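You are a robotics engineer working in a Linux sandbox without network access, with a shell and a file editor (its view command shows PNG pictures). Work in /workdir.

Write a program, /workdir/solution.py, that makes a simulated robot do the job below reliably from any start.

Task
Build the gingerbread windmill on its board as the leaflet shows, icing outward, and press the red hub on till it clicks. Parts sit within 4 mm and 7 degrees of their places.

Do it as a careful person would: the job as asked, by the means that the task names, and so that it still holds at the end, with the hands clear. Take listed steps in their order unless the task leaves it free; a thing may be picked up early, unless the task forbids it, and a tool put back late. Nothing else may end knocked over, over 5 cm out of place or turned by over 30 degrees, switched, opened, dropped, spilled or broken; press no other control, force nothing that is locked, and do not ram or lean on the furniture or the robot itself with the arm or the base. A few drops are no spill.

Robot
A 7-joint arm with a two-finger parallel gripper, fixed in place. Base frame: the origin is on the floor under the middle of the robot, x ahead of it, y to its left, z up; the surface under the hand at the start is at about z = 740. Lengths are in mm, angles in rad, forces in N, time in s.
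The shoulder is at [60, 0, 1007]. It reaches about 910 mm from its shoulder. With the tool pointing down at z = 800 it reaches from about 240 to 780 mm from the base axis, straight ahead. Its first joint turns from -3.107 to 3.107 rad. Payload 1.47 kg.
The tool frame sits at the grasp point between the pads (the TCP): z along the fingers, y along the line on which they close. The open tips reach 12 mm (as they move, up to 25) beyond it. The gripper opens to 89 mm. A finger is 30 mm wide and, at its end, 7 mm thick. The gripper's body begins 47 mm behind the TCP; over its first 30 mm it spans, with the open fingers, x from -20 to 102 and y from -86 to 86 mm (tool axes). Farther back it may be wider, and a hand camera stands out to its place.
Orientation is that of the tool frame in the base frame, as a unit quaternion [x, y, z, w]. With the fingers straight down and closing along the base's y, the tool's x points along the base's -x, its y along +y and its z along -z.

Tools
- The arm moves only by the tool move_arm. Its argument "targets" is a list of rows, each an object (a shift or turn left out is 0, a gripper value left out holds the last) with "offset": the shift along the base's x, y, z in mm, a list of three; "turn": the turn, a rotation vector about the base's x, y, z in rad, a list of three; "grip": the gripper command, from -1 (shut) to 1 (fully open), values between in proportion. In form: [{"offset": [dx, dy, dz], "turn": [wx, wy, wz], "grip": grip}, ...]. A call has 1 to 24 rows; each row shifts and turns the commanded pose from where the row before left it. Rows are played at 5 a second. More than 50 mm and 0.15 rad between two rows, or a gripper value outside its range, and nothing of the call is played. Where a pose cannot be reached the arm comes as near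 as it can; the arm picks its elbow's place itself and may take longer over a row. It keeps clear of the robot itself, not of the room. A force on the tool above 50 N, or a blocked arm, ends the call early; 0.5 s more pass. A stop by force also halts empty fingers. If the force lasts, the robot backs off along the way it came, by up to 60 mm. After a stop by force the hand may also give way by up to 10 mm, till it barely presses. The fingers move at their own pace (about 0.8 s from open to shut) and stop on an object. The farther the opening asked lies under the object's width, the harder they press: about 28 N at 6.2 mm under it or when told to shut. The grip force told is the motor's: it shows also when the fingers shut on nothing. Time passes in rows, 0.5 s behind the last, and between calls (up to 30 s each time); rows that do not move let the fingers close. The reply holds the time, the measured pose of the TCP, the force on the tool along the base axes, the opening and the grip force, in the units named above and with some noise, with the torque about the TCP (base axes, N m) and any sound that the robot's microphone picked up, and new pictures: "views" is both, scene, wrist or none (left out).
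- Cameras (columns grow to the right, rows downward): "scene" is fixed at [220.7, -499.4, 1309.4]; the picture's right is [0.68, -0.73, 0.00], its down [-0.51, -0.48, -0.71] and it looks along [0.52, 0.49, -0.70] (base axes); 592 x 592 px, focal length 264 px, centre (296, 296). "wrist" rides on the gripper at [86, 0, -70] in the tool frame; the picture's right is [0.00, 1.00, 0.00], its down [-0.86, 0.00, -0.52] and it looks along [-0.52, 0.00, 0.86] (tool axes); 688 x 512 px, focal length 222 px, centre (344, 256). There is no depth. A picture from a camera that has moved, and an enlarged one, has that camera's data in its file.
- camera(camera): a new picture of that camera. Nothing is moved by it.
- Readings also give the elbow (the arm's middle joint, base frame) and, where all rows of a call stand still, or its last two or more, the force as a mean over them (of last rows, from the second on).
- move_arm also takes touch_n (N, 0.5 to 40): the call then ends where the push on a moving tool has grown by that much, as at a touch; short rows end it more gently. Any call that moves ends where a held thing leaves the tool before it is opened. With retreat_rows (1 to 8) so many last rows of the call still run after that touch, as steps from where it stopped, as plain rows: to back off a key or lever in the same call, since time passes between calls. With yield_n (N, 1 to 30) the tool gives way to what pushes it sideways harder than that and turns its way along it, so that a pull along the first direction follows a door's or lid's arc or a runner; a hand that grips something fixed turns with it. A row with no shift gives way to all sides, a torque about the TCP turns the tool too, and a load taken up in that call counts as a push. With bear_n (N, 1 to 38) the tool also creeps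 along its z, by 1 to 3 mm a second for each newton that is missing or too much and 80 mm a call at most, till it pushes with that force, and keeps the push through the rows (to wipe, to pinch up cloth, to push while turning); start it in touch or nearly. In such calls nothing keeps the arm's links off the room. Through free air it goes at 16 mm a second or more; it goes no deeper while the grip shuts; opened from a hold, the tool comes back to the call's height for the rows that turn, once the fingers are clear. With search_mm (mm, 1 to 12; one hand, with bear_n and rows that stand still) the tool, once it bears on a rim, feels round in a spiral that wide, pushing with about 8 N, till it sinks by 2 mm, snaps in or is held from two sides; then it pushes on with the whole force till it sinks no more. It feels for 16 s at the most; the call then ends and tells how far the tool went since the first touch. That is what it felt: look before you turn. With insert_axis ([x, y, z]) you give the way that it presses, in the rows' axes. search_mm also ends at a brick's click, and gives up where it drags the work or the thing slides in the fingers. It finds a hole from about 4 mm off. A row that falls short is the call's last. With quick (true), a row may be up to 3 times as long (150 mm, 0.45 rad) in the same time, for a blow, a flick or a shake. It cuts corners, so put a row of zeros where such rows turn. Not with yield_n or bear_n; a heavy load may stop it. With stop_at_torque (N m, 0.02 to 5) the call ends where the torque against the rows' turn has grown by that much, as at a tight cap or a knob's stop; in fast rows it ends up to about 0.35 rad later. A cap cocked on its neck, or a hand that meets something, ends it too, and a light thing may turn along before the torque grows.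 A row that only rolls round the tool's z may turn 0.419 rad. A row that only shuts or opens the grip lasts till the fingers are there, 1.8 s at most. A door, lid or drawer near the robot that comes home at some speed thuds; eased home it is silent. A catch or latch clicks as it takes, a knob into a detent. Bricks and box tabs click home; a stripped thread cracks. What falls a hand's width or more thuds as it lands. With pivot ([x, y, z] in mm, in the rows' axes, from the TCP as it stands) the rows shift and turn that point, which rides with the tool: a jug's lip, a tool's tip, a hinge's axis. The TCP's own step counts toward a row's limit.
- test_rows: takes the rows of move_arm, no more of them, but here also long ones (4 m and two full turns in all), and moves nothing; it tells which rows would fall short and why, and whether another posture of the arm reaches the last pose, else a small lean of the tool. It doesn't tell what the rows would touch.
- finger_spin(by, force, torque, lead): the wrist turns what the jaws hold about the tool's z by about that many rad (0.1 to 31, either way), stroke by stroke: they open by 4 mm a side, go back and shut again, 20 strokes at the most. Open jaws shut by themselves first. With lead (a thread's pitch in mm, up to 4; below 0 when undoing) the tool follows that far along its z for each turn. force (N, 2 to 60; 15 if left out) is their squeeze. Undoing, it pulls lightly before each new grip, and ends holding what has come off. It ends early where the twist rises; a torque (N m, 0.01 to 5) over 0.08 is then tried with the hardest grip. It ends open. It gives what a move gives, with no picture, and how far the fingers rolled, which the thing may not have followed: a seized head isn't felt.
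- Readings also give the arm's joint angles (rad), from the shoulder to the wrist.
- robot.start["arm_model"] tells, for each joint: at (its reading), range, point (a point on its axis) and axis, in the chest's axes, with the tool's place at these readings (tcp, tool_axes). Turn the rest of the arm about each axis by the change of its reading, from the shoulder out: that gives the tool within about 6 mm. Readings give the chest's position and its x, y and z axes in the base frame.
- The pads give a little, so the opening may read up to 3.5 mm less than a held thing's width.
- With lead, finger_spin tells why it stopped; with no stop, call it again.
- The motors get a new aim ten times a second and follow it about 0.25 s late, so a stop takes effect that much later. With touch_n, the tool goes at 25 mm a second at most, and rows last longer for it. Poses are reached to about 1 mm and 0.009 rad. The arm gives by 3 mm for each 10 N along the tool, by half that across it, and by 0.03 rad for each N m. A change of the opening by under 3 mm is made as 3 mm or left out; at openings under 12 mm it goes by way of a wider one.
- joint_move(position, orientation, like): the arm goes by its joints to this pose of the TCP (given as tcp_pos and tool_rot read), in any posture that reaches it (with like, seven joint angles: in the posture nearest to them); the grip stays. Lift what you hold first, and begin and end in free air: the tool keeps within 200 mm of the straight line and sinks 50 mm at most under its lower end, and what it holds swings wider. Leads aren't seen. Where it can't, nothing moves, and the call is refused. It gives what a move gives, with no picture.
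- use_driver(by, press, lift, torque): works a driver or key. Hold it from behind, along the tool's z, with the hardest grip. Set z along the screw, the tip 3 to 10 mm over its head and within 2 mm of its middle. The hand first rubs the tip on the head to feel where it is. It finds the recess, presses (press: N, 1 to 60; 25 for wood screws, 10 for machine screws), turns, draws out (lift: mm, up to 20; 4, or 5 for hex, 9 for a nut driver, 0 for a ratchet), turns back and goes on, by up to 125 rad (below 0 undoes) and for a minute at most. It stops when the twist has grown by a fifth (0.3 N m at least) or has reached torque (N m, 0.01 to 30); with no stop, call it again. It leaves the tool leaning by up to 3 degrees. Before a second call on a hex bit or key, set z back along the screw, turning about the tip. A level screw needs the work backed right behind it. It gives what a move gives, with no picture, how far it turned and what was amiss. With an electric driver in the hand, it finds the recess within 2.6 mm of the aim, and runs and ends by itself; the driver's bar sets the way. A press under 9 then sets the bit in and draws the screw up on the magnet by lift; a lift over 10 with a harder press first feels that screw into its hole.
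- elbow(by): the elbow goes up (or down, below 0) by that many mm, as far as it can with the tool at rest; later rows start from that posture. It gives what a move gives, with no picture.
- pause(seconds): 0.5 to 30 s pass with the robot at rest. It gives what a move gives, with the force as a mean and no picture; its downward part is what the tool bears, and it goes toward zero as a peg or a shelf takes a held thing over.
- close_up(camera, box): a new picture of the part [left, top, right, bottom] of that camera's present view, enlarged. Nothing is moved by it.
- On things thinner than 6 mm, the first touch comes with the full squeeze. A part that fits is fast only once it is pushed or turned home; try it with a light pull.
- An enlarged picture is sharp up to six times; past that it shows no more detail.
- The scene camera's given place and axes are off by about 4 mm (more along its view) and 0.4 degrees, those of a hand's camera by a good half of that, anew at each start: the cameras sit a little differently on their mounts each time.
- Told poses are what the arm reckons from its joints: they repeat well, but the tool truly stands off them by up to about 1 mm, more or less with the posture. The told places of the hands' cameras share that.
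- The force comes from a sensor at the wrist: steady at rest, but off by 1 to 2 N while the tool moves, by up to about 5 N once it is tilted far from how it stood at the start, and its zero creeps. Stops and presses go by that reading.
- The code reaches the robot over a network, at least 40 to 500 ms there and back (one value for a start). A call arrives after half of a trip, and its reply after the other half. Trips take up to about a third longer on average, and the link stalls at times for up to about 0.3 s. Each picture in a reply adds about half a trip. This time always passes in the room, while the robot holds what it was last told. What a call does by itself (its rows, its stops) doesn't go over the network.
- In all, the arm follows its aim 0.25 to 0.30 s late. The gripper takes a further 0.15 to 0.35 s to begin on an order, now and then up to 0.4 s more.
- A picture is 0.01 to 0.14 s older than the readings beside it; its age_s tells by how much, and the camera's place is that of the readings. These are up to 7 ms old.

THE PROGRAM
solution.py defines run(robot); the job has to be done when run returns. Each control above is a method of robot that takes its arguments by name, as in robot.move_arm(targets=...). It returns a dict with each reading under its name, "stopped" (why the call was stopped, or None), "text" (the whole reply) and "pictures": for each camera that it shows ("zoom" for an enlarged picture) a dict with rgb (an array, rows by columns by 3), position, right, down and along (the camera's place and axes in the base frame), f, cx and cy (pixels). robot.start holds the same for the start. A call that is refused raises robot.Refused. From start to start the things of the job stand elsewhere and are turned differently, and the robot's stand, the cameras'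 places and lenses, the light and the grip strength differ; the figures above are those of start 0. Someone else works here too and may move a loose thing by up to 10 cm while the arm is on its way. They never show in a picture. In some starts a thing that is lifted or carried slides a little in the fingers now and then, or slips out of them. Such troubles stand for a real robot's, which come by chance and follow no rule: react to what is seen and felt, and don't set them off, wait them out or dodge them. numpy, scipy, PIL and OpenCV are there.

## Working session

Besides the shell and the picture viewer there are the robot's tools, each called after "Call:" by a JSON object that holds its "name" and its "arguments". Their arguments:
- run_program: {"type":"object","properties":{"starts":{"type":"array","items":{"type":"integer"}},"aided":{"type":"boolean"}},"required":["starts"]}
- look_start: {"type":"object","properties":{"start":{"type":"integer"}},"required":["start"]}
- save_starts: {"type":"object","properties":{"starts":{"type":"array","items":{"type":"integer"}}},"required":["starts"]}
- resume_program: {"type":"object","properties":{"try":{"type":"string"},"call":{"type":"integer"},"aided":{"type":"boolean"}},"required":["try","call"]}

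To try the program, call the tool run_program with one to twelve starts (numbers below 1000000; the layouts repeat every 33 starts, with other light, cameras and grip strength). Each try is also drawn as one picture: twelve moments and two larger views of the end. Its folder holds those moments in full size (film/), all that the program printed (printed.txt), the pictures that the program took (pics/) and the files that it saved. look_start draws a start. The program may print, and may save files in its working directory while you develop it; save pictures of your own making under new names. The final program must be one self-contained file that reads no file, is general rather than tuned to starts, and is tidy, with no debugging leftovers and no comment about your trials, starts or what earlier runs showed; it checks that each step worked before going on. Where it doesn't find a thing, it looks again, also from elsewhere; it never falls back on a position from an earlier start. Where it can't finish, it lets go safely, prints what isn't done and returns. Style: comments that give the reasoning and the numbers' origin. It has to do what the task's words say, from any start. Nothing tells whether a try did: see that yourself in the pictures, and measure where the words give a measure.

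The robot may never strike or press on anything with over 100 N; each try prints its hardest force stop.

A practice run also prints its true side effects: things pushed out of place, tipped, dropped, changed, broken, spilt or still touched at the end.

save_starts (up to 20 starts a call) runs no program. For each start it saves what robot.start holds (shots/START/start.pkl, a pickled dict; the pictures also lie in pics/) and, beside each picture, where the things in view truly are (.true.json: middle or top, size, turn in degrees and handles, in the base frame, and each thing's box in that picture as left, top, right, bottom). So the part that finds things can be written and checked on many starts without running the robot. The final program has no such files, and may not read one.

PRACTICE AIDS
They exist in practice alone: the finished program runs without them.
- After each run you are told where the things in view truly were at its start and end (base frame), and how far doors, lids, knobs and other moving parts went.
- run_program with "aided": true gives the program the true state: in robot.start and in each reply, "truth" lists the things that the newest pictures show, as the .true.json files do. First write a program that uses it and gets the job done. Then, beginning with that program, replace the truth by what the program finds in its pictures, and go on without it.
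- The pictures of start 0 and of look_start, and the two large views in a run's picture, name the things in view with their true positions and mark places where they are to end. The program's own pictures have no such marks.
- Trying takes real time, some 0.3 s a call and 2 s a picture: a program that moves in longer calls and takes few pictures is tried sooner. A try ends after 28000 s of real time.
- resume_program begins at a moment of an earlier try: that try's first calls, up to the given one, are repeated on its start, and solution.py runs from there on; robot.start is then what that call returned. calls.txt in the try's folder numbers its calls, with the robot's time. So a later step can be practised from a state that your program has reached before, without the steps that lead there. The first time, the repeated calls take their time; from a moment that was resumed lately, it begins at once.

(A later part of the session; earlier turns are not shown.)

```bash
cd /workdir; cat src/f_arm.py src/g_rig.py
```

```text
# ------------------------------------------------------------- hand and arm

def reach_of_tips(opening):
    """How far the tips stand beyond the TCP: the fingers swing outward and back as they open."""
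    return float(np.interp(opening, (20, 45, 70, 89), (25, 23.5, 18, 12)))


@functools.lru_cache(maxsize=None)
def hand_boxes(opening):
    """The hand as boxes (pose in the tool frame, half sizes): four for the tips, six links, then the body."""
    def box(x, y, z):
        low, high = np.sort([x, y, z], 1).T
        return pose((low + high) / 2), (high - low) / 2

    def link(a, b, half_width):
        a, b = np.r_[0, a], np.r_[0, b]
        return frame((a + b) / 2, EX, b - a), np.array([half_width, 7, np.linalg.norm(b - a) / 2 + 5])

    inner, tip = opening / 2, reach_of_tips(opening)
    boxes = [box((-15, 15), (side * inner, side * (inner + 7)), (tip - 38, tip)) for side in (1, -1)]
    boxes += [box((-8, 8), (side * inner, side * (inner + 13.5)), (tip - 40, tip - 8)) for side in (1, -1)]
    for side in (1, -1):
        knuckle = (side * (inner + 11), tip - 45)
        boxes += [link(knuckle, (side * (inner + 40), tip - 68), 8), link(knuckle, (side * 14, -58), 14),
                  link((side * (inner + 40), tip - 68), (side * 40, -78), 8)]
    boxes += [box((-21, 27), (-51, 51), (-85, -47)), box((-25, 30), (-50, 50), (-120, -85)),
              box((-39, 39), (-26, 26), (-215, -100)), box((-28, 28), (-42, 42), (-215, -100)),
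              box((-58, -20), (-16, 16), (-120, -78)), box((30, 80), (-10, 10), (-130, -90)),
              box((68, 108), (-24, 24), (-105, -61))]
    return np.array([T for T, _ in boxes]), np.array([half for _, half in boxes])


@functools.lru_cache(maxsize=None)
def hand_solid(opening, whole):
    """The hand as it hides things; its own camera sees no more than the fingers and the body's front."""
    solid = Solid()
    for T, half in list(zip(*hand_boxes(opening)))[:None if whole else 11]:
        solid.box(*np.c_[-half, half], "hand", T)
    return solid.done()


def box_distance(places, halves, points):
    """The least distance from any of the points to any of the boxes; below 0 inside."""
    if len(points) == 0:
        return np.inf
    back = places[:, :3, :3].transpose(0, 2, 1)
    beyond = np.abs(back @ points.T - back @ places[:, :3, 3:]) - halves[..., None]
    deepest = beyond.max(1).min()
    return float(deepest if deepest < 0 else np.sqrt(np.sum(np.maximum(beyond, 0) ** 2, 1).min()))


def lowest(tools, places, halves):
    """The height of the lowest corner of some boxes that ride on a tool, or on each of many tools."""
    rows = np.einsum("...j,...kji->...ki", tools[..., 2, :], places)
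    return np.min(rows[..., 3] - np.sum(np.abs(rows[..., :3]) * halves, -1), -1)


def clearance(solid, place, points):
    """The same for the box round a solid."""
    return box_distance((place @ pose(solid.middle))[None], (solid.high - solid.low)[None] / 2, points)


class Arm:
    """The arm's kinematics, for many postures at once."""

    MARGIN = 0.12       # rad that are kept from the joints' limits
    STRETCH = 0.50      # the least bend of the elbow joint; the arm is fully stretched at about 0.39
    LEAN_BACK = -0.60   # the upper arm leans back no farther: no camera shows what stands behind the robot

    def __init__(self, start):
        model, chest = start["arm_model"], frame(start["chest position"], *np.array(start["chest axes"])[[0, 2]])
        self.at = np.array(model["at"])
        self.low, self.high = (np.array(model["range"]) + (self.MARGIN, -self.MARGIN)).T
        self.low[[1, 3]] = self.LEAN_BACK, self.STRETCH
        self.points, self.axes = apply(chest, model["point"]), unit(model["axis"]) @ chest[:3, :3].T
        self.tool = chest @ frame(model["tcp"], *np.array(model["tool_axes"])[[0, 2]])
        self.cross = np.cross(np.eye(3), self.axes[:, None])
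        self.shoulder = self.points[0]

    def forward(self, q):
        """The tool's pose, and a point and the direction of each joint's axis."""
        angle = (q - self.at)[..., None, None]
        turns = np.eye(3) + np.sin(angle) * self.cross + (1 - np.cos(angle)) * (self.cross @ self.cross)
        T = np.tile(np.eye(4), (len(q), 1, 1))
        points, axes = np.empty((2, len(q), 7, 3))
        for k, point in enumerate(self.points):
            R = T[:, :3, :3]
            points[:, k], axes[:, k] = R @ point + T[:, :3, 3], R @ self.axes[k]
            T[:, :3, :3] = R @ turns[:, k]
            T[:, :3, 3] = points[:, k] - T[:, :3, :3] @ point
        return T @ self.tool, points, axes

    def chain(self, q):
        """The line through the links: shoulder, elbow, wrist, and across to the tool's axis."""
        T, joints, _ = self.forward(q)
        return np.concatenate([joints[:, [1, 3, 5]], T[:, None, :3, 3] - 245 * T[:, None, :3, 2]], 1)

    def solid(self, q):
        solid, line = Solid(), self.chain(q[None])[0]
        for a, b in zip(line, line[1:]):
            length = np.linalg.norm(b - a)
            solid.lathe([(0, -35), (55, -35), (55, length + 35), (0, length + 35)], frame(a, (1, 2, 3), b - a), "hand", 8)
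        return solid.done()

    def follow(self, goals, q, rounds=30):
        """Postures near q that reach the goals, and which of them do (damped least squares)."""
        q, busy = np.clip(q, self.low, self.high), np.arange(len(q))
        for _ in range(rounds):
            T, points, axes = self.forward(q[busy])
            turn = Rotation.from_matrix(goals[busy, :3, :3] @ T[:, :3, :3].transpose(0, 2, 1)).as_rotvec()
            error = np.c_[(goals[busy, :3, 3] - T[:, :3, 3]) / 300, turn]
            size = np.linalg.norm(error, axis=1)
            J = np.concatenate([np.cross(axes, T[:, None, :3, 3] - points) / 300, axes], 2)
            pull = (J @ error[..., None])[..., 0]
            J[((q[busy] <= self.low) & (pull < 0)) | ((q[busy] >= self.high) & (pull > 0))] = 0
            damping = np.eye(6) * (1e-4 + 0.05 * size ** 2)[:, None, None]
            step = (J @ np.linalg.solve(J.transpose(0, 2, 1) @ J + damping, error[..., None]))[..., 0]
            step *= np.minimum(1, 0.5 / (np.abs(step).max(1) + 1e-9))[:, None]
            q[busy] = np.clip(q[busy] + step, self.low, self.high)
            busy = busy[size > 1e-3]
            if len(busy) == 0:
                break
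        return q, ~np.isin(np.arange(len(q)), busy)

    @staticmethod
    def drawn_in(q):
        """A posture with the same bearing and roll in which the hand hangs high, 450 mm from the shoulder."""
        return np.array([q[0] + 0.5 * q[2], -0.15, 0, 1.65, 0, 1.55, q[6]])

    def strain(self, q):
        """How awkward postures are: elbow off to the side, arm stretched, joints near their limits."""
        near_limit = np.maximum(0.45 - np.minimum(q - self.low, self.high - q), 0)
        straight_wrist = np.maximum(0.5 - np.abs(q[:, 5] + 0.2), 0)
        return (0.5 * q[:, 2] ** 2 + 0.1 * q[:, 4] ** 2 + np.sum(near_limit ** 2 * (5, 1, 5, 10, 5, 5, 10), 1)
                + 3 * straight_wrist ** 2)

    def postures(self, goals):
        """The easiest posture for each goal, out of several beginnings, and its strain (inf: out of reach)."""
        best, strain = np.zeros((len(goals), 7)), np.full(len(goals), np.inf)
        wrist = goals[:, :3, 3] - 250 * goals[:, :3, 2] - self.shoulder
        bearing = np.arctan2(wrist[:, 1], wrist[:, 0])
        roll = (bearing - np.arctan2(goals[:, 1, 0], goals[:, 0, 0]) + np.pi) % (2 * np.pi) - np.pi
        for swing, other_way in ((0, 0), (0, 1), (0.7, 0), (-0.7, 0)):
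            q = np.tile([0, 0.2, swing, 1.4, 0, 1.2, 0], (len(goals), 1))
            q[:, 0], q[:, 6] = bearing - 0.5 * swing, roll - other_way * 2 * np.pi * np.sign(roll)
            todo = np.flatnonzero((strain > 0.4) & (np.linalg.norm(wrist, axis=1) < 760))
            if len(todo):
                q, reached = self.follow(goals[todo], q[todo])
                better = reached & (self.strain(q) < strain[todo])
                best[todo[better]], strain[todo[better]] = q[better], self.strain(q)[better]
        return best, strain

# ---------------------------------------------------------- moving and seeing

TABLE = 740         # height of the table's top, as given


class Trouble(Exception):
    """A step has not worked out; the message says how."""


class Dropped(Trouble):
    """The part has left the fingers."""


class Slid(Trouble):
    """The part does not sit in the fingers as it was taken."""


class NoWay(Trouble):
    """A move cannot be made; nothing has been touched."""


class Moved(Trouble):
    """The board is not where it was."""


class OutOfReach(Trouble):
    """The hand cannot get at a seat where the board stands."""


def spread(shift, turn):
    """Six spreads, from those of the shift (mm) and of the turn (degrees)."""
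    return np.r_[np.broadcast_to(shift, 3), np.broadcast_to(turn, 3) * DEG]


class Rig:
    """The robot, with what it knows of the things round it."""

    def __init__(self, robot):
        self.robot, self.arm = robot, Arm(robot.start)
        self.wrist, self.scene = (Camera(name, robot.start["pictures"][name]) for name in ("wrist", "scene"))
        self.things = []        # all that stands on the table or is held
        self.held, self.held_opening, self.sounds = None, None, []
        self.failed = []        # poses of the tool that have come to nothing
        self.hold = Body("hold", None, np.eye(4), HAND)     # sits between the pads and carries the held part
        self.read(robot.start)

    def read(self, reply):
        self.tool = pose(reply["tcp_pos"], Rotation.from_quat(reply["tool_rot"]).as_rotvec())
        self.q, self.opening, self.grip = np.array(reply["joint angles"]), reply["opening"], reply["finger_force"]
        self.stopped = reply["stopped"]
        self.settled = False
        self.sounds += [reply["heard"]] if reply.get("heard") else []
        if self.held and (self.opening < self.held_opening - 2.5 or "left the tool" in (self.stopped or "")):
            raise Dropped(f"the {self.let_go().name} slipped out of the fingers")

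    def let_go(self):
        part, self.held = self.held, None
        part.place, part.parent = part.at(self.tool), None
        return part

    def inward(self, place):
        """The level way from a pose toward the robot."""
        return unit((self.arm.shoulder - place[:3, 3]) * (1, 1, 0))

    def failures(self, tool):
        """How often something went wrong with the tool in much this pose."""
        return sum(shift < 25 and turn < 20 * DEG for shift, turn in (gap(tool, T) for T in self.failed))

    # Keeping clear

    def cloud(self, but=(), near=None, within=400):
        """Surface points of the things that stand about."""
        clouds = [np.zeros((0, 3))]
        for thing in self.things:
            if thing not in but and thing is not self.held:
                clouds.append(apply(thing.at(), thing.solid.cloud))
        points = np.vstack(clouds)
        return points if near is None else points[np.linalg.norm(points - near, axis=1) < within]

    def hand_room(self, tool, opening, cloud, load=None, enough=25):
        """The room (counted up to `enough`) round the hand and its load, to a cloud and to the table."""
        places, halves = hand_boxes(round(opening))
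        if load is not None:
            solid, place = load
            places = np.r_[places, [place @ pose(solid.middle)]]
            halves = np.r_[halves, [(solid.high - solid.low) / 2]]
        extent = np.einsum("kij,kj->ki", np.abs(places[:, :3, :3]), halves) + enough
        low, high, back = places[:, :3, 3] - extent, places[:, :3, 3] + extent, inv(tool)
        points = back[:3, :3] @ cloud.T + back[:3, 3:]

        def room(boxes):
            near = np.all((points > low[boxes].min(0)[:, None]) & (points < high[boxes].max(0)[:, None]), 0)
            return box_distance(places[boxes], halves[boxes], points[:, near].T)

        # Only the fingers are known to a millimetre; all else has to keep 4 mm more.
        return min(enough, lowest(tool, places, halves) - TABLE, room(slice(4)), room(slice(4, 10)) - 4, room(slice(10, None)) - 4)

    def arm_room(self, q, cloud):
        """The same for the links from the elbow to the hand, which are some 60 mm in radius."""
        chain = self.arm.chain(q)[:, 1:]
        line = np.linspace(chain[:, :-1], chain[:, 1:], 8).reshape(-1, 3)
        cloud = cloud[cloud[:, 2] > line[:, 2].min() - 100]
        nearest = cKDTree(cloud).query(line)[0].min() if len(cloud) else np.inf
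        return min(nearest, line[:, 2].min() - TABLE) - 60

    def load(self):
        return self.held and (self.held.solid, self.held.at(np.eye(4)))

    def free(self, tools, margin):
        cloud = self.cloud()
        return all(self.hand_room(T, self.opening, cloud, self.load(), margin + 1) >= margin for T in tools)

    # Moving

    def glide(self, *legs, **options):
        """Go along straight legs (goal, mm a row). Tells whether nothing stopped the tool."""
        rows, at = [], self.tool
        for goal, pace in legs:
            shift, turn = goal[:3, 3] - at[:3, 3], turn_of(goal @ inv(at))
            count = int(np.ceil(max(np.linalg.norm(shift) / pace, np.linalg.norm(turn) / min(0.12, pace / 150), 1e-3)))
            rows += [dict(offset=(shift / count).tolist(), turn=(turn / count).tolist())] * count
            at = goal
        for first in range(0, len(rows), 24):
            self.read(self.robot.move_arm(targets=rows[first:first + 24], **options))
            if self.stopped:
                return False
        return True

    def jaws(self, opening):
        """The opening follows the command in proportion, from 0 to 89 mm."""
        self.read(self.robot.move_arm(targets=[dict(grip=float(np.clip(opening / 44.5 - 1, -1, 1)))]))

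    def squeeze(self):
        """The grip force, as a mean of three readings; a single one is some 0.3 N off."""
        forces = [self.grip]
        for _ in range(2):
            self.read(self.robot.pause(seconds=0.5))
            forces.append(self.grip)
        return np.mean(forces)

    def perches(self, tool, q, cloud):
        """A chain of poses (with postures) that leads up and away from the things, by free straight steps."""
        def room(T):
            return self.hand_room(T, self.opening, cloud, self.load(), 40)

        chain = [(tool, q)]
        while len(chain) < 8:
            tool, q = chain[-1]
            inward, margin = self.inward(tool), min(room(tool) - 1, 8)
            ways = unit([EZ, EZ + inward, EZ - inward, EZ + np.cross(EZ, inward), EZ - np.cross(EZ, inward),
                         inward + EZ / 4, EZ + 0.4 * inward, EZ - 0.4 * inward, -tool[:3, 2]])
            goals = np.array([shifted(tool, way * 45) for way in ways])
            postures, reached = self.arm.follow(goals, np.tile(q, (len(goals), 1)))
            reached &= np.abs(postures - q).max(1) < 0.7
            worth = np.array([room(T) for T in goals]) + 25 * ways[:, 2] - 10 * self.arm.strain(postures)
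            for k in np.argsort(-worth):
                if reached[k] and all(room(between(tool, goals[k], share)) >= margin for share in (0.2, 0.45, 0.7, 1)):
                    chain.append((goals[k], postures[k]))
                    break
            else:
                break
        return chain

    def swing_is_free(self, a, b, cloud):
        """Joints that turn evenly from a to b must keep 25 mm all round; the model is good to 6 mm."""
        q = np.linspace(a, b, 2 + int(np.abs(b - a).max() / 0.05))
        tools = self.arm.forward(q)[0]
        return all(self.hand_room(T, self.opening, cloud, self.load(), 30) > 25
                   for T in tools[np.argsort(tools[:, 2, 3])]) and self.arm_room(q, cloud) > 25

    def travel(self, goal, q, look=None):
        """Go to a pose and posture: out of the near things in lines, over by the joints, in again in lines.

        `look` is called on the way in, two steps before the goal.
        """
        cloud = self.cloud()[::3]
        starts, ends = self.perches(self.tool, self.q, cloud), self.perches(goal, q, cloud)
        first = min(2, len(ends) - 1) if look else 0
        pairs = sorted(itertools.product(range(len(starts)), range(first, len(ends))), key=sum)
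        for detour, (i, j) in itertools.product((False, True), pairs):
            a, b = starts[i][1], ends[j][1]
            stops = [a, self.arm.drawn_in(a), self.arm.drawn_in(b), b] if detour else [a, b]
            if all(self.swing_is_free(*leg, cloud) for leg in zip(stops, stops[1:])):
                break
        else:
            raise NoWay("there is no free way for the arm")
        self.follow(starts[1:i + 1])
        for stop in stops[1:-1]:
            self.swing(self.arm.forward(stop[None])[0][0], stop)
        self.swing(*ends[j])
        self.follow(ends[first:j][::-1])
        if look:
            look()
        self.follow(ends[:first][::-1])

    def follow(self, perches):
        if not self.glide(*[(tool, 25) for tool, _ in perches]):
            raise Trouble(f"the arm was stopped on its way ({self.stopped})")

    def swing(self, goal, q, depth=0):
        """A move by the joints. One that is refused or strays far from the straight line is made in halves,
        and in the end by straight rows."""
        tools = self.arm.forward(np.linspace(self.q, q, 9))[0][:, :3, 3]
        stray = np.linalg.norm(tools - np.linspace(tools[0], tools[-1], 9), axis=1).max()
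        try:
            if stray > 160 or tools[:, 2].min() < min(tools[0, 2], tools[-1, 2]) - 35:
                raise self.robot.Refused("too wide a swing")
            self.read(self.robot.joint_move(position=goal[:3, 3].tolist(), like=q.tolist(),
                                            orientation=Rotation.from_matrix(goal[:3, :3]).as_quat().tolist()))
        except self.robot.Refused as refusal:
            if depth < 3:
                half = (self.q + q) / 2
                self.swing(self.arm.forward(half[None])[0][0], half, depth + 1)
                self.swing(goal, q, depth + 1)
            elif stray > 10 or not self.glide((goal, 25)) or gap(self.tool, goal)[0] > 5:
                raise NoWay(f"the arm cannot make a move ({refusal})") from None
        if self.stopped:
            raise Trouble(f"the arm was stopped on its way ({self.stopped})")

    def visit(self, tools, margin=30):
        """Go to the best of some free poses; earlier ones are preferred. Tells whether there was one."""
        tools = np.reshape(tools, (-1, 4, 4))
        q, strain = self.arm.postures(tools)
        cost = strain + 0.03 * np.arange(len(q)) + 0.05 * np.abs(q - self.q).max(1)
        free = (k for k in np.argsort(cost)[:np.isfinite(cost).sum()]
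                if self.free([tools[k]], margin) and self.arm_room(q[[k]], self.cloud()) > 30)
        for k in itertools.islice(free, 3):
            with contextlib.suppress(NoWay):
                self.travel(tools[k], q[k])
                return True
        return False

    # Seeing

    def aimed(self, point, turn, slope, distance, bank=0):
        """The tool's pose that has the camera look at a point.

        The line of sight runs `turn` degrees off the way from the shoulder and `slope` degrees off straight
        down (at -31 the fingers hang plumb); then it is banked sideways.
        """
        ahead = level(heading(point - self.arm.shoulder) + turn * DEG)
        sight = ahead * np.sin(slope * DEG) - EZ * np.cos(slope * DEG)
        return pose(point, ahead * bank * DEG) @ frame(-sight * distance, np.cross(ahead, EZ), sight) @ inv(MOUNT)

    def picture(self, points=None, camera=None):
        """A picture, enlarged (six times at most) to as much as holds the given points."""
        if not self.settled:        # the arm creeps on for a moment after a move
            self.read(self.robot.pause(seconds=0.5))
        self.settled, camera = True, camera or self.wrist
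        size = camera.size
        if points is not None:
            p = apply(inv(camera.at(self.tool)), points)
            pixels = np.clip(p[:, :2] / np.maximum(p[:, 2:], 10) * camera.f + size / 2, 0, size)
            half = size * np.clip(np.max((np.ptp(pixels, axis=0) + 20) / size), 1 / 6, 1) / 2
            middle = np.clip((pixels.min(0) + pixels.max(0)) / 2, half, size - half)
        if points is None or half[0] > 0.45 * size[0]:
            picture = self.robot.camera(camera=camera.name)["pictures"][camera.name]
        else:
            box = np.r_[middle - half, middle + half].tolist()
            picture = self.robot.close_up(camera=camera.name, box=box)["pictures"]["zoom"]
        return self.view(picture, camera, self.tool, self.q)

    def view(self, picture, camera, tool, q):
        robot = [Body("hand", hand_solid(round(self.opening), camera is self.scene), np.eye(4), HAND)]
        if camera is self.scene:
            robot.append(Body("arm", self.arm.solid(q), np.eye(4)))
        return View(picture, camera, tool, robot)

    def shown(self, tool, q):
        """The area of the held part, in pixels, that the scene camera would see with the arm in this posture."""
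        view = self.view(self.robot.start["pictures"]["scene"], self.scene, tool, q)
        return np.sum(view.render([self.held] + [t for t in self.hiding(view) if t is not self.held])[1] == 0)

    def hiding(self, view):
        return self.things + view.robot

    def fit(self, views, seen, free, **options):
        return Fit(views, seen, free, self.hiding, **options)
```

```bash
cd /workdir; cat src/l_job.py | sed -n 1,330p
```

```text
# ------------------------------------------------------------------- the job

FIRM = spread((0.7, 0.3, 0.7), (0.4, 0.5, 0.4))     # how well a part's pose between the pads is known when taken
SLID = spread((4, 0.5, 4), (0.6, 5, 0.6))           # and should it have slid between them


class Job:
    def __init__(self, robot):
        self.rig = Rig(robot)
        self.survey = Survey(self.rig)
        self.built = {}         # the part in each filled seat
        self.slid = np.eye(4)   # how the robot itself has moved the board
        self.taken = None       # where the hold was when the part in the fingers was taken

    @property
    def board(self):
        return self.survey.board

    def seat_pose(self, seat):
        """Where a seat is now: the parts have some play, and the seat goes with those that it lies on."""
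        if not seat.anchors:
            return (seat.tray or self.board).at() @ seat.pose
        drawn = np.vstack([apply(SEATS[a].pose, contacts(seat.name, a)) for a in seat.anchors])
        real = np.vstack([apply(self.built[a].at(), contacts(seat.name, a)) for a in seat.anchors])
        turn = Rotation.align_vectors(real - real.mean(0), drawn - drawn.mean(0))[0]
        return pose(real.mean(0), turn.as_rotvec()) @ shifted(seat.pose, -drawn.mean(0))

    def way_out(self, seat):
        return self.seat_pose(seat)[:3, :3] @ seat.pose[:3, :3].T @ unit(seat.out)

    def misfit(self, seat, part):
        """How far a part is off its place, as a share of the 4 mm and 7 degrees that are allowed."""
        at, shares = inv(self.board.at()) @ part.at(), []
        for twin in twins(seat.kind):
            off = inv(seat.pose @ twin) @ at
            axis = AXES.get(seat.kind)
            angle = np.linalg.norm(turn_of(off)) if axis is None else np.arccos(min(off[axis, axis], 1))
            shares.append(max(np.linalg.norm(apply(off, part.solid.middle) - part.solid.middle) / 4, angle / (7 * DEG)))
        return min(shares)

    def rests(self, part):
        """Free places on the trays, where a part can wait to be taken in another way."""
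        others = self.rig.cloud([part, self.board] + self.survey.trays)
        for tray, packing in zip(self.survey.trays, PACKING):
            for place, height in resting_places(packing, part.name):
                if clearance(part.solid, tray.at() @ place, others) > 5:
                    yield Seat("rest", part.name, place, height * EZ, [], tray)

    # Choosing what to do

    def pick_end(self, part, at=None, but=()):
        at, out = part.at() if at is None else at, 30 * EZ
        for seat in SEATS.values():     # a part that sits amiss comes out the way that it went in
            depth = np.linalg.norm(seat.out)
            if seat.kind == part.name and gap(self.board.at() @ seat.pose, at)[0] < min(depth, 55) + 15:
                out = self.way_out(seat) * (depth + STANDOFF)
        turns = twins(part.name) if part.name in (*AXES, "roof", "sail") else [np.eye(4)]
        return End(self.rig, [Berth(0, at @ turn, out) for turn in turns], [part, *but])

    def drop_end(self, seat, part=None):
        at, out = self.seat_pose(seat), self.way_out(seat) * (np.linalg.norm(seat.out) + STANDOFF)
        offsets = [(0, twin) for twin in twins(seat.kind)] if seat.tray else releases(seat.kind)
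        return End(self.rig, [Berth(cost, at @ offset, out, offset) for cost, offset in offsets], [part])

    def by_way_of_a_rest(self, part, grasps, pick, drop):
        """The first carry of two, with the cost of both. For a fallen part any rest is a gain."""
        middle, options = (pick.berths[0].pose + drop.berths[0].pose) / 2, []
        gain = 20 if part in self.survey.astray else np.inf
        for rest in sorted(self.rests(part), key=lambda r: np.linalg.norm((self.seat_pose(r) - middle)[:3, 3])
                           - 999 * r.pose[2, 2]):
            if (first := plan(grasps[:120], pick, self.drop_end(rest, part))).grasp:
                second = plan(grasps_of(part.name), self.pick_end(part, self.seat_pose(rest)), drop)
                options.append((first.cost + min(second.cost, gain), part, rest, first))
                if first.cost + second.cost < 1.5 + grasps[0].cost + len(options) or len(options) > 5:
                    break
        return [option for option in options if np.isfinite(option[0])]

    def bare_spots(self, part):
        """Places on the bare third of the first tray, in each heading: where a part would lie flat, and where it
        may be let go at a slant to fall so. Those come first that have its top toward the robot."""
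        solid, tray, at = part.solid, self.survey.trays[0], part.at()
        others = cKDTree(self.rig.cloud([part, tray, self.board]))
        axis = at[:3, 2 if part.name == "sack" else 1]
        up = axis * np.sign(axis[2]) if part.name in GROOVES else unit(EZ - axis * axis[2] + 1e-3 * EX)
        hinge, slant = unit(np.cross(up, EZ) + 1e-3 * np.cross(axis, (1, 2, 3))), np.arccos(min(up[2], 1))

        def laid(x, yaw, lean):
            place = inv(tray.at()) @ pose(turn=EZ * yaw * DEG) @ pose(turn=hinge * (slant - lean * DEG)) @ at
            points = apply(place, solid.cloud)
            y = min(-105 - points[:, 1].mean(), -60 - points[:, 1].max())
            return Seat("bare spot", part.name, shifted(place, (x - points[:, 0].mean(), y, -points[:, 2].min())), 10 * EZ, [], tray)

        def backward(yaw):
            flat = self.seat_pose(laid(0, yaw, 0))
            along = flat[:3, :3].T @ self.rig.inward(flat)
            return -abs(along[0]) if part.name == "roof" else -along[2]

        for yaw in sorted(range(0, 360, 30), key=backward):
            row = ([laid(x, yaw, lean) for lean in (0, 20, 40, 55) if lean * DEG < slant + 0.4] for x in range(-100, 101, 20))
            room, spots = max(((min(others.query(apply(self.seat_pose(spot), solid.cloud[::4]))[0].min() for spot in spots), spots)
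                               for spots in row), key=lambda option: option[0])
            if room > 6:
                yield spots

    def by_way_of_a_bare_spot(self, part, grasps, pick, drop):
        """A carry that lays a part down anew, so that from there it can be taken to a rest or to its seat."""
        options = []
        for spots in self.bare_spots(part):
            for spot in spots:
                if (way := plan(grasps[:48], pick, self.drop_end(spot, part))).grasp:
                    again = self.pick_end(part, self.seat_pose(spots[0]))
                    serving = again.serving(all_grasps_of(part.name))
                    if plan(serving[:120], again, drop).grasp or any(
                            plan(serving[:120], again, self.drop_end(rest, part)).grasp for rest in self.rests(part)):
                        return [(way.cost + 40, part, spot, way)]
                    options.append((way.cost + 60, part, spot, way))
                    break
            if len(options) > 5:
                break
        return options

    def by_clearing(self, part):
        """A carry that takes a neighbour which is in the hand's way to a rest farther off."""
        body = cKDTree(apply(part.at(), part.solid.cloud))

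        def distance(thing, at=None):
            return body.query(apply(thing.at() if at is None else at, thing.solid.cloud[::5]))[0].min()

        near = sorted((other for kind in SOLIDS for other in self.loose(kind) if other is not part), key=distance)
        for count, other in enumerate(near[:3]):
            if distance(other) < 100 and self.pick_end(part, but=near[:count + 1]).serving(all_grasps_of(part.name)):
                pick = self.pick_end(other)
                grasps = pick.serving(all_grasps_of(other.name))[:120]
                for rest in sorted(self.rests(other), key=lambda r: -r.pose[2, 2]):
                    if distance(other, self.seat_pose(rest)) > 110 and (way := plan(grasps, pick, self.drop_end(rest, other))).grasp:
                        return [(way.cost + 50, other, rest, way)]
                break
        return []

    def by_shoving(self, part):
        """A push along the table after which the fingers have room round a flat biscuit. It has no seat."""
        at, edges = part.at(), [grasp for grasp in all_grasps_of(part.name) if grasp.shut]
        others = cKDTree(self.rig.cloud([part], at[:3, 3], 300))
        core, body = apply(at, face_points(part.solid)), apply(at, part.solid.cloud)
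        tight = min(others.query(core)[0].min(), HALF) - 1
        for length, angle in itertools.product((20, 40, 65), (0, 180, 90, 270, 45, 135, 225, 315)):
            way = level(heading(at[:3, 0]) + angle * DEG)
            if all(others.query(core + way * s, distance_upper_bound=5)[0].min() > tight for s in range(3, length + 3, 3)):
                end = End(self.rig, [Berth(0, at, way * (length + 3))], [part])
                tools = [tool for tool in shoves(part.solid, at[:3, :3].T @ way, at[2, 1])
                         if self.rig.hand_room(at @ tool.pose, 0, body) > 1]
                if (push := plan(tools, end, end)).grasp and self.pick_end(part, shifted(at, way * length)).serving(edges):
                    return [(push.cost + 70, part, None, push)]
        return []

    def by_leaning(self, part, seat, drop):
        """A groove lets a biscuit lean by 5 degrees, so jaws that open wider can tip one toward the robot as they shut."""
        at, leans = part.at(), [pose(turn=EX * side * 4 * DEG) for side in (1, -1)]
        pick = End(self.rig, [Berth(0, at @ lean, 30 * (at @ lean)[:3, 2], lean) for lean in leans], [part])
        grasps = pick.serving([grasp.but(gape=grasp.width + 24) for grasp in grasps_of(part.name)])
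        direct = plan(grasps, pick, drop)
        return [(direct.cost, part, seat, direct)] if direct.grasp or not grasps else self.by_way_of_a_rest(part, grasps, pick, drop)

    def detours(self, part, seat, pick, drop):
        """Ways for a part that cannot be brought to its seat by a usual grasp."""
        kind, astray = part.name, part in self.survey.astray
        if kind in GROOVES and not astray and (options := self.by_leaning(part, seat, drop)):
            return options
        grasps = pick.serving(hub_end_grasps([0], (9, 10)) if kind == "hub" and not astray else all_grasps_of(kind))
        options = self.by_way_of_a_rest(part, grasps, pick, drop) if grasps else []
        if kind != "hub" and (direct := plan(grasps[:120], pick, drop)).grasp:
            options.append((direct.cost + 0.5, part, seat, direct))
        if grasps and not options:
            options = self.by_way_of_a_bare_spot(part, grasps, pick, drop)
        return options or self.by_clearing(part) or (self.by_shoving(part) if kind in GROOVES and astray else [])

    def loose(self, kind):
        return [part for part in self.survey.parts if part.name == kind and part not in self.built.values()]

    def choose(self, seats):
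        """The farther seat comes first, since the hand leans in from the robot's side; with it the part that
        leaves an easy second one. A part that lies amiss on the board goes before all, to its nearest seat."""
        seats = sorted(seats, key=lambda seat: -gap(self.seat_pose(seat), pose(self.rig.arm.shoulder))[0])
        kind = seats[0].kind
        parts = self.loose(kind)
        if amiss := [part for part in parts if part.parent is self.board][:1]:
            parts, seats = amiss, [min(seats, key=lambda seat: gap(self.seat_pose(seat), amiss[0].at())[0])]
        picks, drops = [self.pick_end(part) for part in parts], [self.drop_end(seat, *amiss) for seat in seats]
        options = []
        for k, part in enumerate(parts):
            if kind == "hub" and abs(part.at()[2, 3] - TRAY_TOP - RESTING["hub"][0]) < 2:
                continue        # the posts of its cradle leave only its two ends to the fingers
            first = plan(grasps_of(kind), picks[k], drops[0])
            second = plan(grasps_of(kind), picks[1 - k], drops[1]).cost if len(parts) == len(seats) == 2 else 0
            options.append((first.cost + min(second, 50), part, seats[0], first))
        if not any(np.isfinite(option[0]) for option in options):
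            if not plan(grasps_of(kind), drops[0], drops[0]).grasp:
                raise OutOfReach(seats[0])
            options = [option for part, pick in zip(parts, picks) for option in self.detours(part, seats[0], pick, drops[0])]
        best = min(options, key=lambda o: o[0], default=(np.inf,))
        if not np.isfinite(best[0]):
            raise Trouble(f"the arm has no way to bring the {seats[0].name} to its place")
        return best[1:]

    # Taking a part

    def aim_at(self, part):
        """Fit a part, and all else on its tray, from just above the grasp. Tells whether it was there."""
        rig, base = self.rig, part.parent
        middle = apply(part.at(), part.solid.middle)
        view = rig.picture(apply(part.at(), part.solid.corners) + 50 * np.sign(apply(part.at(), part.solid.corners) - middle))
        if part in self.survey.astray:
            upward = np.abs(part.at()[2, :3])
            fit = rig.fit([view], [part], {part: spread(3 - 2.3 * upward, 0.5 + 3 * upward)})
        else:
            fit = rig.fit([view], self.survey.riders(base),
                          {base: spread((2, 2, 1), (0.1, 0.1, 0.4)), part: spread((0.7, 0.4, 0.2), (0.2, 0.1, 0.4))})
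        return fit.shows(part) and not (part.name == "hub" and self.survey.turn_hole(part, [view]))

    def reach_round(self, grasp, goal):
        """Bring the open jaws round the part. Fingers that land beside their slots try again to either side."""
        rig = self.rig
        for aside in (0, 0.9, -0.9, 1.8, -1.8) if grasp.gape < grasp.width + 3 else (0,):
            there = goal @ pose(EY * aside)
            rig.glide((there @ pose(-EZ * (grasp.depth + 3)), 6))
            rig.glide((there @ pose(-EZ * 3), min(3, grasp.depth / 5)), (there, 1.5), touch_n=3.5)
            if gap(rig.tool, there)[0] < 2.5:
                return True
        return False

    def close_on(self, grasp, least):
        """Shut the jaws, and tell whether they hold something.

        Jaws that come from afar strike soft things too hard, so a gentle grip comes in the smallest steps
        that they make, of just over 3 mm. It is tightened till it presses with the least force asked for.
        """
        rig = self.rig
        if not grasp.shut:
            # The full grip (28 N) would dent a biscuit by up to 2 mm; 4.5 mm under its thickness gives half of that.
            rig.jaws(2.5 if grasp.width == 2 * HALF else 0)
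            return grasp.width - 3.5 < rig.opening < grasp.width + 1.5
        for opening in np.arange(grasp.shut + 3.2, rig.opening - 3, 3.2)[::-1]:
            rig.jaws(opening)
        for shut in grasp.shut - np.array([0, 0.5, 1.0]):
            rig.jaws(shut)
            if rig.squeeze() > least:
                return True
            rig.jaws(shut + 3.2)
        return False

    def take(self, part, grasp, stance):
        rig, berth = self.rig, stance.berth
        part.place = part.place @ inv(part.at()) @ berth.pose @ inv(berth.offset)
        rig.jaws(grasp.gape)
        rig.travel(backed(berth.pose @ grasp.pose, grasp), stance.q)
        if not self.aim_at(part):
            raise Trouble(f"the {part.name} is not as it was seen")
        goal = part.at() @ berth.offset @ grasp.pose
        if not self.reach_round(grasp, goal):
            self.back_off(grasp)
            raise Trouble(f"the fingers met something on their way to the {part.name}")
        if not self.close_on(grasp, 0.5 if part.name == "sack" else 3.5):
            self.back_off(grasp)
            raise Trouble(f"the jaws have missed the {part.name}")
        if grasp.width == 2 * HALF:     # the pictures show even a slight dent, and would take it for distance
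            part.solid = SOLIDS[part.name].thinned(min(rig.opening / grasp.width, 0.97))
        # The pads centre and square the part; what is left of the miss lies in their plane.
        miss = twist(inv(rig.tool) @ goal) * (1, 0, 1, 0, 1, 0)
        rig.hold.place = pose(EZ * (reach_of_tips(grasp.width) - 8))
        part.place, part.parent = inv(rig.hold.place) @ pose(miss[:3], miss[3:]) @ inv(grasp.pose), rig.hold
        rig.held, rig.held_opening, self.taken = part, rig.opening, rig.hold.place
        if not rig.glide((shifted(rig.tool, berth.out), 4), touch_n=8):
            rig.glide((goal, 4), touch_n=3)
            self.back_off(grasp)
            raise Trouble(f"the {part.name} does not come out")

    def shove(self, part, grasp, stance):
        """Push a flat part with the shut jaws; it slides at well under 1 N."""
        rig, start = self.rig, part.at()
        rig.jaws(0)
        rig.travel(backed(start @ grasp.pose, grasp), stance.q)
        if not self.aim_at(part):
            raise Trouble(f"the {part.name} is not as it was seen")
        goal = part.at() @ grasp.pose
        if self.reach_round(grasp, goal):
            rig.glide((shifted(goal, stance.berth.out), 3), touch_n=3)
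            part.place, part.parent = shifted(part.at(), (rig.tool - goal)[:3, 3] - 3 * unit(stance.berth.out)), None
            rig.glide((shifted(rig.tool, -2 * unit(stance.berth.out)), 2))
        rig.failed.append(goal)
        self.back_off(grasp)

    def back_off(self, grasp):
        """Let go of what is held, and draw the fingers back from round it."""
        if self.rig.held:
            self.rig.let_go()
        self.rig.jaws(grasp.gape)
        self.rig.glide((backed(self.rig.tool, grasp), 5))

    # Setting it down

    def observe(self, seat, part, play=0.6, whole=False, bold=False):
        """Fit a part, held or set down, and all round its seat. Tells whether the part was made out.

        Each camera shows the part and the seat in one picture, so the arm's own errors drop out.
        """
        rig, base = self.rig, seat.tray or self.board
        both = np.vstack([apply(at, part.solid.corners) for at in (part.at(rig.tool), self.seat_pose(seat))])
        area = np.vstack([both + way for way in np.r_[np.eye(3), -np.eye(3)] * 35])
        views = [rig.picture(None if whole else area), rig.picture(area, rig.scene)]
        if whole and not self.survey.board_stays(views[0]):
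            raise Moved("the board is not where it was")
        others = [t for t in rig.things if t.parent is base and t is not part]
        free = {base: spread((1.2, 1.2, 0.7), (0.1, 0.1, 0.3)), rig.scene: spread(1, 0.05)}
        if not seat.tray:
            anchors = [self.built[a] for a in seat.anchors]
            free.update({t: spread((play, play, 0.2), 0.7 * play) if t in anchors else spread(0.3, 0.25) for t in others})
        mover = rig.hold if part is rig.held else part
        before = {body: body.place for body in [mover, *free]}
        fit = rig.fit(views, [part, base] + others, {**free, mover: FIRM if part is rig.held else spread(1, 1)})
        if not seat.tray and fit.support[base] < 0.4:
            for body, place in before.items():
                body.place = place
            raise Moved("the board is not where it was")
        return self.cast_about(views, part, mover, before[mover], fit, bold)

    def cast_about(self, views, part, mover, expected, fit, bold):
        """Try poses farther off, which have to explain clearly more of the contour than the fit at hand.

        The icing repeats every 11 to 13 mm, so a held part is tried at every 8 mm that it may have slid down.
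```

```bash
cd /workdir; cat src/l_job.py | sed -n 331,620p; cat src/m_run.py
```

```text
        Seen only edge-on, a part fits anywhere along the line of sight; such a pose is a reason to look
        again, and is believed only if `bold`.
        """
        rig, near, best = self.rig, mover.place, mover.place
        doubt, guesses = spread(4, 5), [(expected, 0, 0)]
        if part is rig.held:
            origins = [expected] + [self.taken] * bool(gap(self.taken, expected)[0] > 3)
            doubt, guesses = SLID, [(origin, slid, 0) for slid in (0, 8, 16, 24) for origin in origins]
            guesses += [(self.taken, 0, swung) for swung in (20, -20, 45, -45, 70, -70)]
        for origin, slid, swung in guesses:
            if (slid and fit.support[part] > 0.85) or (swung and fit.support[part] > 0.55):
                break
            down = unit(-(rig.tool @ origin)[2, :3] * (1, 0, 1) + 1e-3 * EZ)
            mover.place = origin @ pose(down * slid, EY * swung * DEG)
            for _ in range(2):
                wide = rig.fit(views, [part], {mover: doubt})
            if wide.merit(part) > fit.merit(part) + 5 + 0.02 * fit.length[part]:
                fit, best = wide, mover.place
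        found, sure = fit.support[part] > 0.45, bold or fit.spread[mover][:3].max() < 0.8
        mover.place = (best if sure else near) if found else expected
        return found and (sure or gap(near, best)[0] < 2)

    def present(self, seat):
        """Hold the part up over its seat, turned so that the scene camera sees much of it, and fit it there."""
        rig, part = self.rig, self.rig.held
        over = shifted(rig.tool, self.seat_pose(seat)[:3, 3] - part.at(rig.tool)[:3, 3])
        tools = np.array([shifted(over, EZ * lift + rig.inward(over) * near) @ pose(turn=over[2, :3] * turn * DEG)
                          for lift, near in ((70, 0), (130, 0), (200, 0), (130, 100), (200, 200))
                          for turn in (0, 30, -30, 60, -60, 90, -90)])
        q, strain = rig.arm.postures(tools)
        shown = np.array([rig.shown(T, p) if np.isfinite(s) and rig.free([T], 25) else 0
                          for T, p, s in zip(tools, q, strain)])
        rig.visit(tools[[k for k in np.argsort(-shown) if shown[k] > 0.6 * shown.max()]], 25)
        if not self.observe(seat, part, bold=True) and rig.squeeze() < 0.4:
            raise Dropped(f"the {rig.let_go().name} is no longer in the fingers")

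    def advance(self, goal, way, start):
        """Bring the held part along a way to a goal, from `start` mm before it. Tells how far it falls short.

        A push from above is borne by the board; one from the side tips the house at some 2 N.
        """
        rig, part = self.rig, self.rig.held
        touch, end = (3, -1) if way[2] > 0.5 else (1.5, 0.3)
        ahead = part.solid.cloud @ goal[:3, :3].T @ way
        tip = part.solid.cloud[ahead < ahead.min() + 1].mean(0)
        stages, stalled = [*np.linspace(start, 2, 2 + int(start / 20)), end], np.inf
        while stages:
            # The arm leaves small turns undone, so each stage steers the part's leading end and not the tool.
            miss = apply(goal, tip) + way * stages[0] - apply(part.at(rig.tool), tip)
            through = rig.glide((shifted(rig.tool, miss), 1.5 if stages[1:] else 0.7), touch_n=touch)
            left = (apply(part.at(rig.tool), tip) - apply(goal, tip)) @ way
            if through:
                stages.pop(0)
            elif left < 1.5 or left > stalled - 1:
                break
            else:
                stalled = left
        return left

    def insert(self, seat, grasp, stance, wary):
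        """One attempt at bringing the held part into a seat. Tells whether it got there."""
        rig, part = self.rig, self.rig.held

        def check(whole=False):
            seen = self.observe(seat, part, whole=whole)
            slid = np.linalg.norm(apply(part.at(grasp.pose), part.solid.corners) - part.solid.corners, axis=1).max()
            if slid > 5 or (wary and not seen):
                raise Slid(f"the {part.name} may have slid in the fingers")

        rig.travel(shifted(stance.berth.pose, stance.berth.out) @ grasp.pose, stance.q, lambda: check(not seat.tray))
        check()
        goal, way = self.seat_pose(seat) @ stance.berth.offset, self.way_out(seat)
        depth = np.linalg.norm(seat.out)
        before = shifted(goal, way * (depth + 6)) @ inv(part.at(np.eye(4)))
        rig.glide((before, 3))
        if self.advance(goal, way, depth + 2) < 2:
            return True
        rig.glide((shifted(before, way * (STANDOFF - 6)), 3))
        return False

    def reconsider(self, seats, grasp):
        """The first of the seats that the part can go into the way it is held now, with that grasp and a stance."""
        part = self.rig.held
        body = apply(part.at(np.eye(4)), part.solid.cloud)
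        top = body[np.abs(body[:, 0]) < 20, 2].min(initial=0)
        grasp = grasp.but(pose=inv(part.at(np.eye(4))), depth=reach_of_tips(grasp.width) - top)
        for seat in seats:
            drop = self.drop_end(seat, part)
            drop.reach([grasp])
            if drop.stance(grasp).berth:
                return seat, grasp, drop.stance(grasp)
        raise Trouble(f"the {part.name} sits too badly in the fingers to be set down")

    def put(self, seat, grasp, stance):
        """Set the held part into a seat; if it will not go in, into a rest, to be taken anew."""
        part = self.rig.held
        for attempt in range(8):
            try:
                if attempt:
                    self.present(seat)
                    seat, grasp, stance = self.reconsider([seat] * (attempt != 4) + [*self.rests(part)], grasp)
                if self.insert(seat, grasp, stance, wary=attempt == 0):
                    break
            except Moved:
                self.survey.follow_board()
            except (NoWay, Slid) as trouble:
                print(f"Trying again: {trouble}")
                if isinstance(trouble, NoWay):
                    self.rig.failed.append(stance.berth.pose @ grasp.pose)
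        else:
            raise Trouble(f"the {part.name} does not go into any place")
        self.back_off(grasp)
        base = seat.tray or self.board
        part.place, part.parent = inv(base.at()) @ self.seat_pose(seat), base
        if seat.name != "bare spot":
            self.survey.astray.discard(part)
        if not self.observe(seat, part) or not (seat.tray or self.misfit(seat, part) < 1):
            raise Trouble(f"the {part.name} is not seen where it was set down")

    def press_hub(self):
        """The house stands loose and tips at some 2 N, so the jaws pinch hub and front gable together instead.

        The tips stop 1 mm above the axle, where the front finger still has 5 mm of the hub's face.
        """
        rig = self.rig
        axle, hub, gable = (self.built[name] for name in ("axle", "hub", "front gable"))
        seat = SEATS["hub"]._replace(anchors=["axle", "sail"] + GABLES)

        def astride(height, side):
            front, back = apply(hub.at(), -16 * EY), apply(gable.at(), (0, HALF, RIDGE))
            ends = apply(inv(axle.at()), [front, back])[:, 1]
            across = np.cross(axle.at()[:3, 1], EZ) * side
            return frame(apply(axle.at(), EY * ends.mean()) + EZ * (height + reach_of_tips(54)), across, -EZ)

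        for _ in range(4):
            rig.jaws(56 + PLAY)
            if not rig.visit([astride(45, side) for side in (1, -1)], margin=3):
                raise Trouble("the arm cannot get over the hub")
            side = min((1, -1), key=lambda s: gap(rig.tool, astride(45, s))[1])
            try:
                self.observe(seat, hub)
                rig.glide((astride(36, side), 4))
                if rig.glide((astride(6, side), 3), touch_n=3):
                    rig.jaws(0)
                rig.jaws(56 + PLAY)
                rig.glide((astride(45, side), 5))
                self.observe(seat, hub, play=1.2)
            except Moved:
                self.survey.follow_board()
            if self.clicked():
                return
        raise Trouble("the hub has not clicked")

    def clicked(self):
        return any("snap" in sound or "click" in sound for sound in self.rig.sounds)

    # Moving the board

    def better_place(self, seat):
        """A place for the board that brings a seat in reach; at 45 mm and 15 degrees it is not yet out of place."""
        rig, board, options = self.rig, self.board, []
        now, home, others = board.place, board.place @ inv(self.slid), rig.cloud(self.survey.riders(board))
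        for way, turn in itertools.product(np.arange(8) * np.pi / 4, (0, 15, -15)):
            board.place = shifted(home, 45 * level(heading(rig.inward(home)) + way)) @ pose(turn=EZ * turn * DEG)
            if all(clearance(board.solid, between(now, board.place, share), others) > 2 for share in (0.4, 0.7, 1)):
                drop = self.drop_end(seat)
                cost = plan(grasps_of(seat.kind), drop, drop).cost
                options.append((cost + 0.03 * abs(turn) - np.cos(way), board.place))
        board.place = now
        cost, place = min(options, key=lambda o: o[0], default=(np.inf, None))
        if not np.isfinite(cost):
            raise Trouble(f"the arm cannot get at the place of the {seat.name}")
        return place

    def slide_board(self, seat):
        """Pinch the empty rails of a fence, 16.3 mm across and 7 mm high, and slide the board by them."""
        rig, board = self.rig, self.board
        step, end = inv(board.place) @ self.better_place(seat), End(rig, [Berth(0, board.place, 0 * EZ)], [board])
        way = plan([grasp for name in FENCES if name not in self.built for grasp in shallow_grasps(
            shifted(SEATS[name].pose, 7.3 * EZ), 16.3, 16.3 + PLAY, (0, 15, -15, 30, -30), 0)], end, end)
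        if not way.grasp:
            raise Trouble("the fingers find no hold on the board")
        rig.jaws(way.grasp.gape)
        rig.travel(backed(board.place @ way.grasp.pose, way.grasp), way.pick.q)
        if self.survey.board_stays(rig.picture()) and self.reach_round(way.grasp, board.place @ way.grasp.pose):
            rig.jaws(0)
            start = rig.tool
            rig.glide((board.place @ step @ inv(board.place) @ start, 2), touch_n=25)
            step = inv(board.place) @ rig.tool @ inv(start) @ board.place
            step = pose(step[:3, 3] * (1, 1, 0), turn_of(step) * EZ)
            board.place, self.slid = board.place @ step, self.slid @ step
        self.back_off(way.grasp)
        self.survey.follow_board()

    # The whole job

    def find_again(self, part, guesses):
        """Look for a part near the first of the poses that it may have, and see what it has done to the others."""
        self.survey.check_neighbours(part, self.survey.locate(part, apply(guesses[0], part.solid.middle), guesses))
        self.built = {name: part for name, part in self.built.items()
                      if part not in self.survey.astray or self.misfit(SEATS[name], part) < 1}

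    def carry(self, seats):
        """Bring one part toward one of the seats. Whatever goes wrong, the part is found again and its pose known."""
        rig = self.rig
        try:
            part, seat, way = self.choose(seats)
        except OutOfReach as trouble:
            return self.slide_board(*trouble.args)
        rested = part.at()
        try:
            if seat:
                self.take(part, way.grasp, way.pick)
                self.put(seat, way.grasp, way.drop)
            else:
                self.shove(part, way.grasp, way.pick)
                self.find_again(part, [part.at(), rested])
        except Trouble as trouble:
            if rig.held:
                raise
            print(f"Trying again: {trouble}")
            if not isinstance(trouble, (Dropped, Moved)):
                rig.failed.append(way.pick.berth.pose @ way.grasp.pose)
            if isinstance(trouble, NoWay):
                return
            if isinstance(trouble, Dropped):
                self.back_off(way.grasp)
            if isinstance(trouble, Moved):
                self.survey.follow_board()
            self.find_again(part, [part.at(), rested] + ([self.seat_pose(seat)] if seat else []))
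        for seat in seats:
            if self.misfit(seat, part) < 1:
                self.built[seat.name] = part

    def gather_sacks(self, count):
        """The sacks stand or lie anywhere and were seen from afar at best, so each gets a close look."""
        while len(self.loose("sack")) < count:
            self.survey.add(Body("sack", SOLIDS["sack"], pose(self.board.at()[:3, 3] - 100 * EZ)))
        for sack in self.loose("sack"):
            self.survey.locate(sack, sack.at()[:3, 3])

    def build(self):
        """Always work on the first step of the leaflet that is not done."""
        tries = collections.Counter()
        while step := next((step for step in STEPS if any(seat.name not in self.built for seat in step)), None):
            seats, kind = [seat for seat in step if seat.name not in self.built], step[0].kind
            tries[kind] += 1
            if tries[kind] > 6 + 4 * len(step):
                raise Trouble(f"the {seats[0].name} does not stay in its place")
            if kind == "sack" and tries[kind] == 1:
                self.gather_sacks(len(seats))
            self.carry(seats)
            if "hub" in self.built and not self.clicked():
                self.press_hub()

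    def inspect(self):
        """A last look from all sides. Tells which parts are off their places, and frees those that can be set anew."""
        rig, board, amiss = self.rig, self.board, []
        views = self.survey.look_round(board.at()[:3, 3], 170)
        if not self.survey.board_stays(views[0]):
            self.survey.follow_board()
            views = self.survey.look_round(board.at()[:3, 3], 170)
        rig.fit(views, self.survey.riders(board), {board: spread((2, 2, 1), (0.1, 0.1, 0.5)), rig.scene: spread(1, 0.05)})
        for name, part in list(self.built.items()):
            fit = rig.fit(views, [part], {part: spread(1, 1)})
            gone = fit.length[part] > 100 and fit.support[part] < 0.3 and fit.cover[part] < 0.5
            if gone or self.misfit(SEATS[name], part) > 1:
                amiss.append(name)
                if part.name in ("stick", "point", "fence", "sack"):    # nothing rests on these
                    self.survey.locate(part, apply(part.at(), part.solid.middle), [part.at()])
                    if self.misfit(SEATS[name], part) > 1:
                        del self.built[name]
        return amiss

    def withdraw(self):
        """Lower what is still held onto a tray till it touches, let go, and take the hand up out of the way."""
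        rig = self.rig
        if part := rig.held:
            middle = apply(part.at(rig.tool), part.solid.middle)
            rig.visit([shifted(rig.tool, apply(tray.at(), (x, 0, height)) - middle)
                       for height in (150, 220) for tray in self.survey.trays for x in (-100, 0, 100)])
            rig.glide((shifted(rig.tool, -400 * EZ), 5), touch_n=2)
            rig.let_go()
            rig.jaws(rig.opening + 2 * PLAY)
        rig.follow(rig.perches(rig.tool, rig.q, rig.cloud()[::3])[1:4])


def run(robot):
    job, amiss = Job(robot), []
    try:
        job.survey.begin()
        for _ in range(3):
            job.build()
            amiss = job.inspect()
            if len(job.built) == len(SEATS):
                break
    except (Trouble, robot.Refused) as trouble:
        print(f"Giving up: {trouble}")
    try:
        job.withdraw()
    except (Trouble, robot.Refused) as trouble:
        print(f"The hand could not be taken clear: {trouble}")
    undone = [f"{name} not in its place" for name in SEATS if name in amiss or name not in job.built]
    undone += [] if job.clicked() else ["hub not clicked on"]
    print("Not done: " + ", ".join(undone) if undone else "The windmill is built, and the hub has clicked.")
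```

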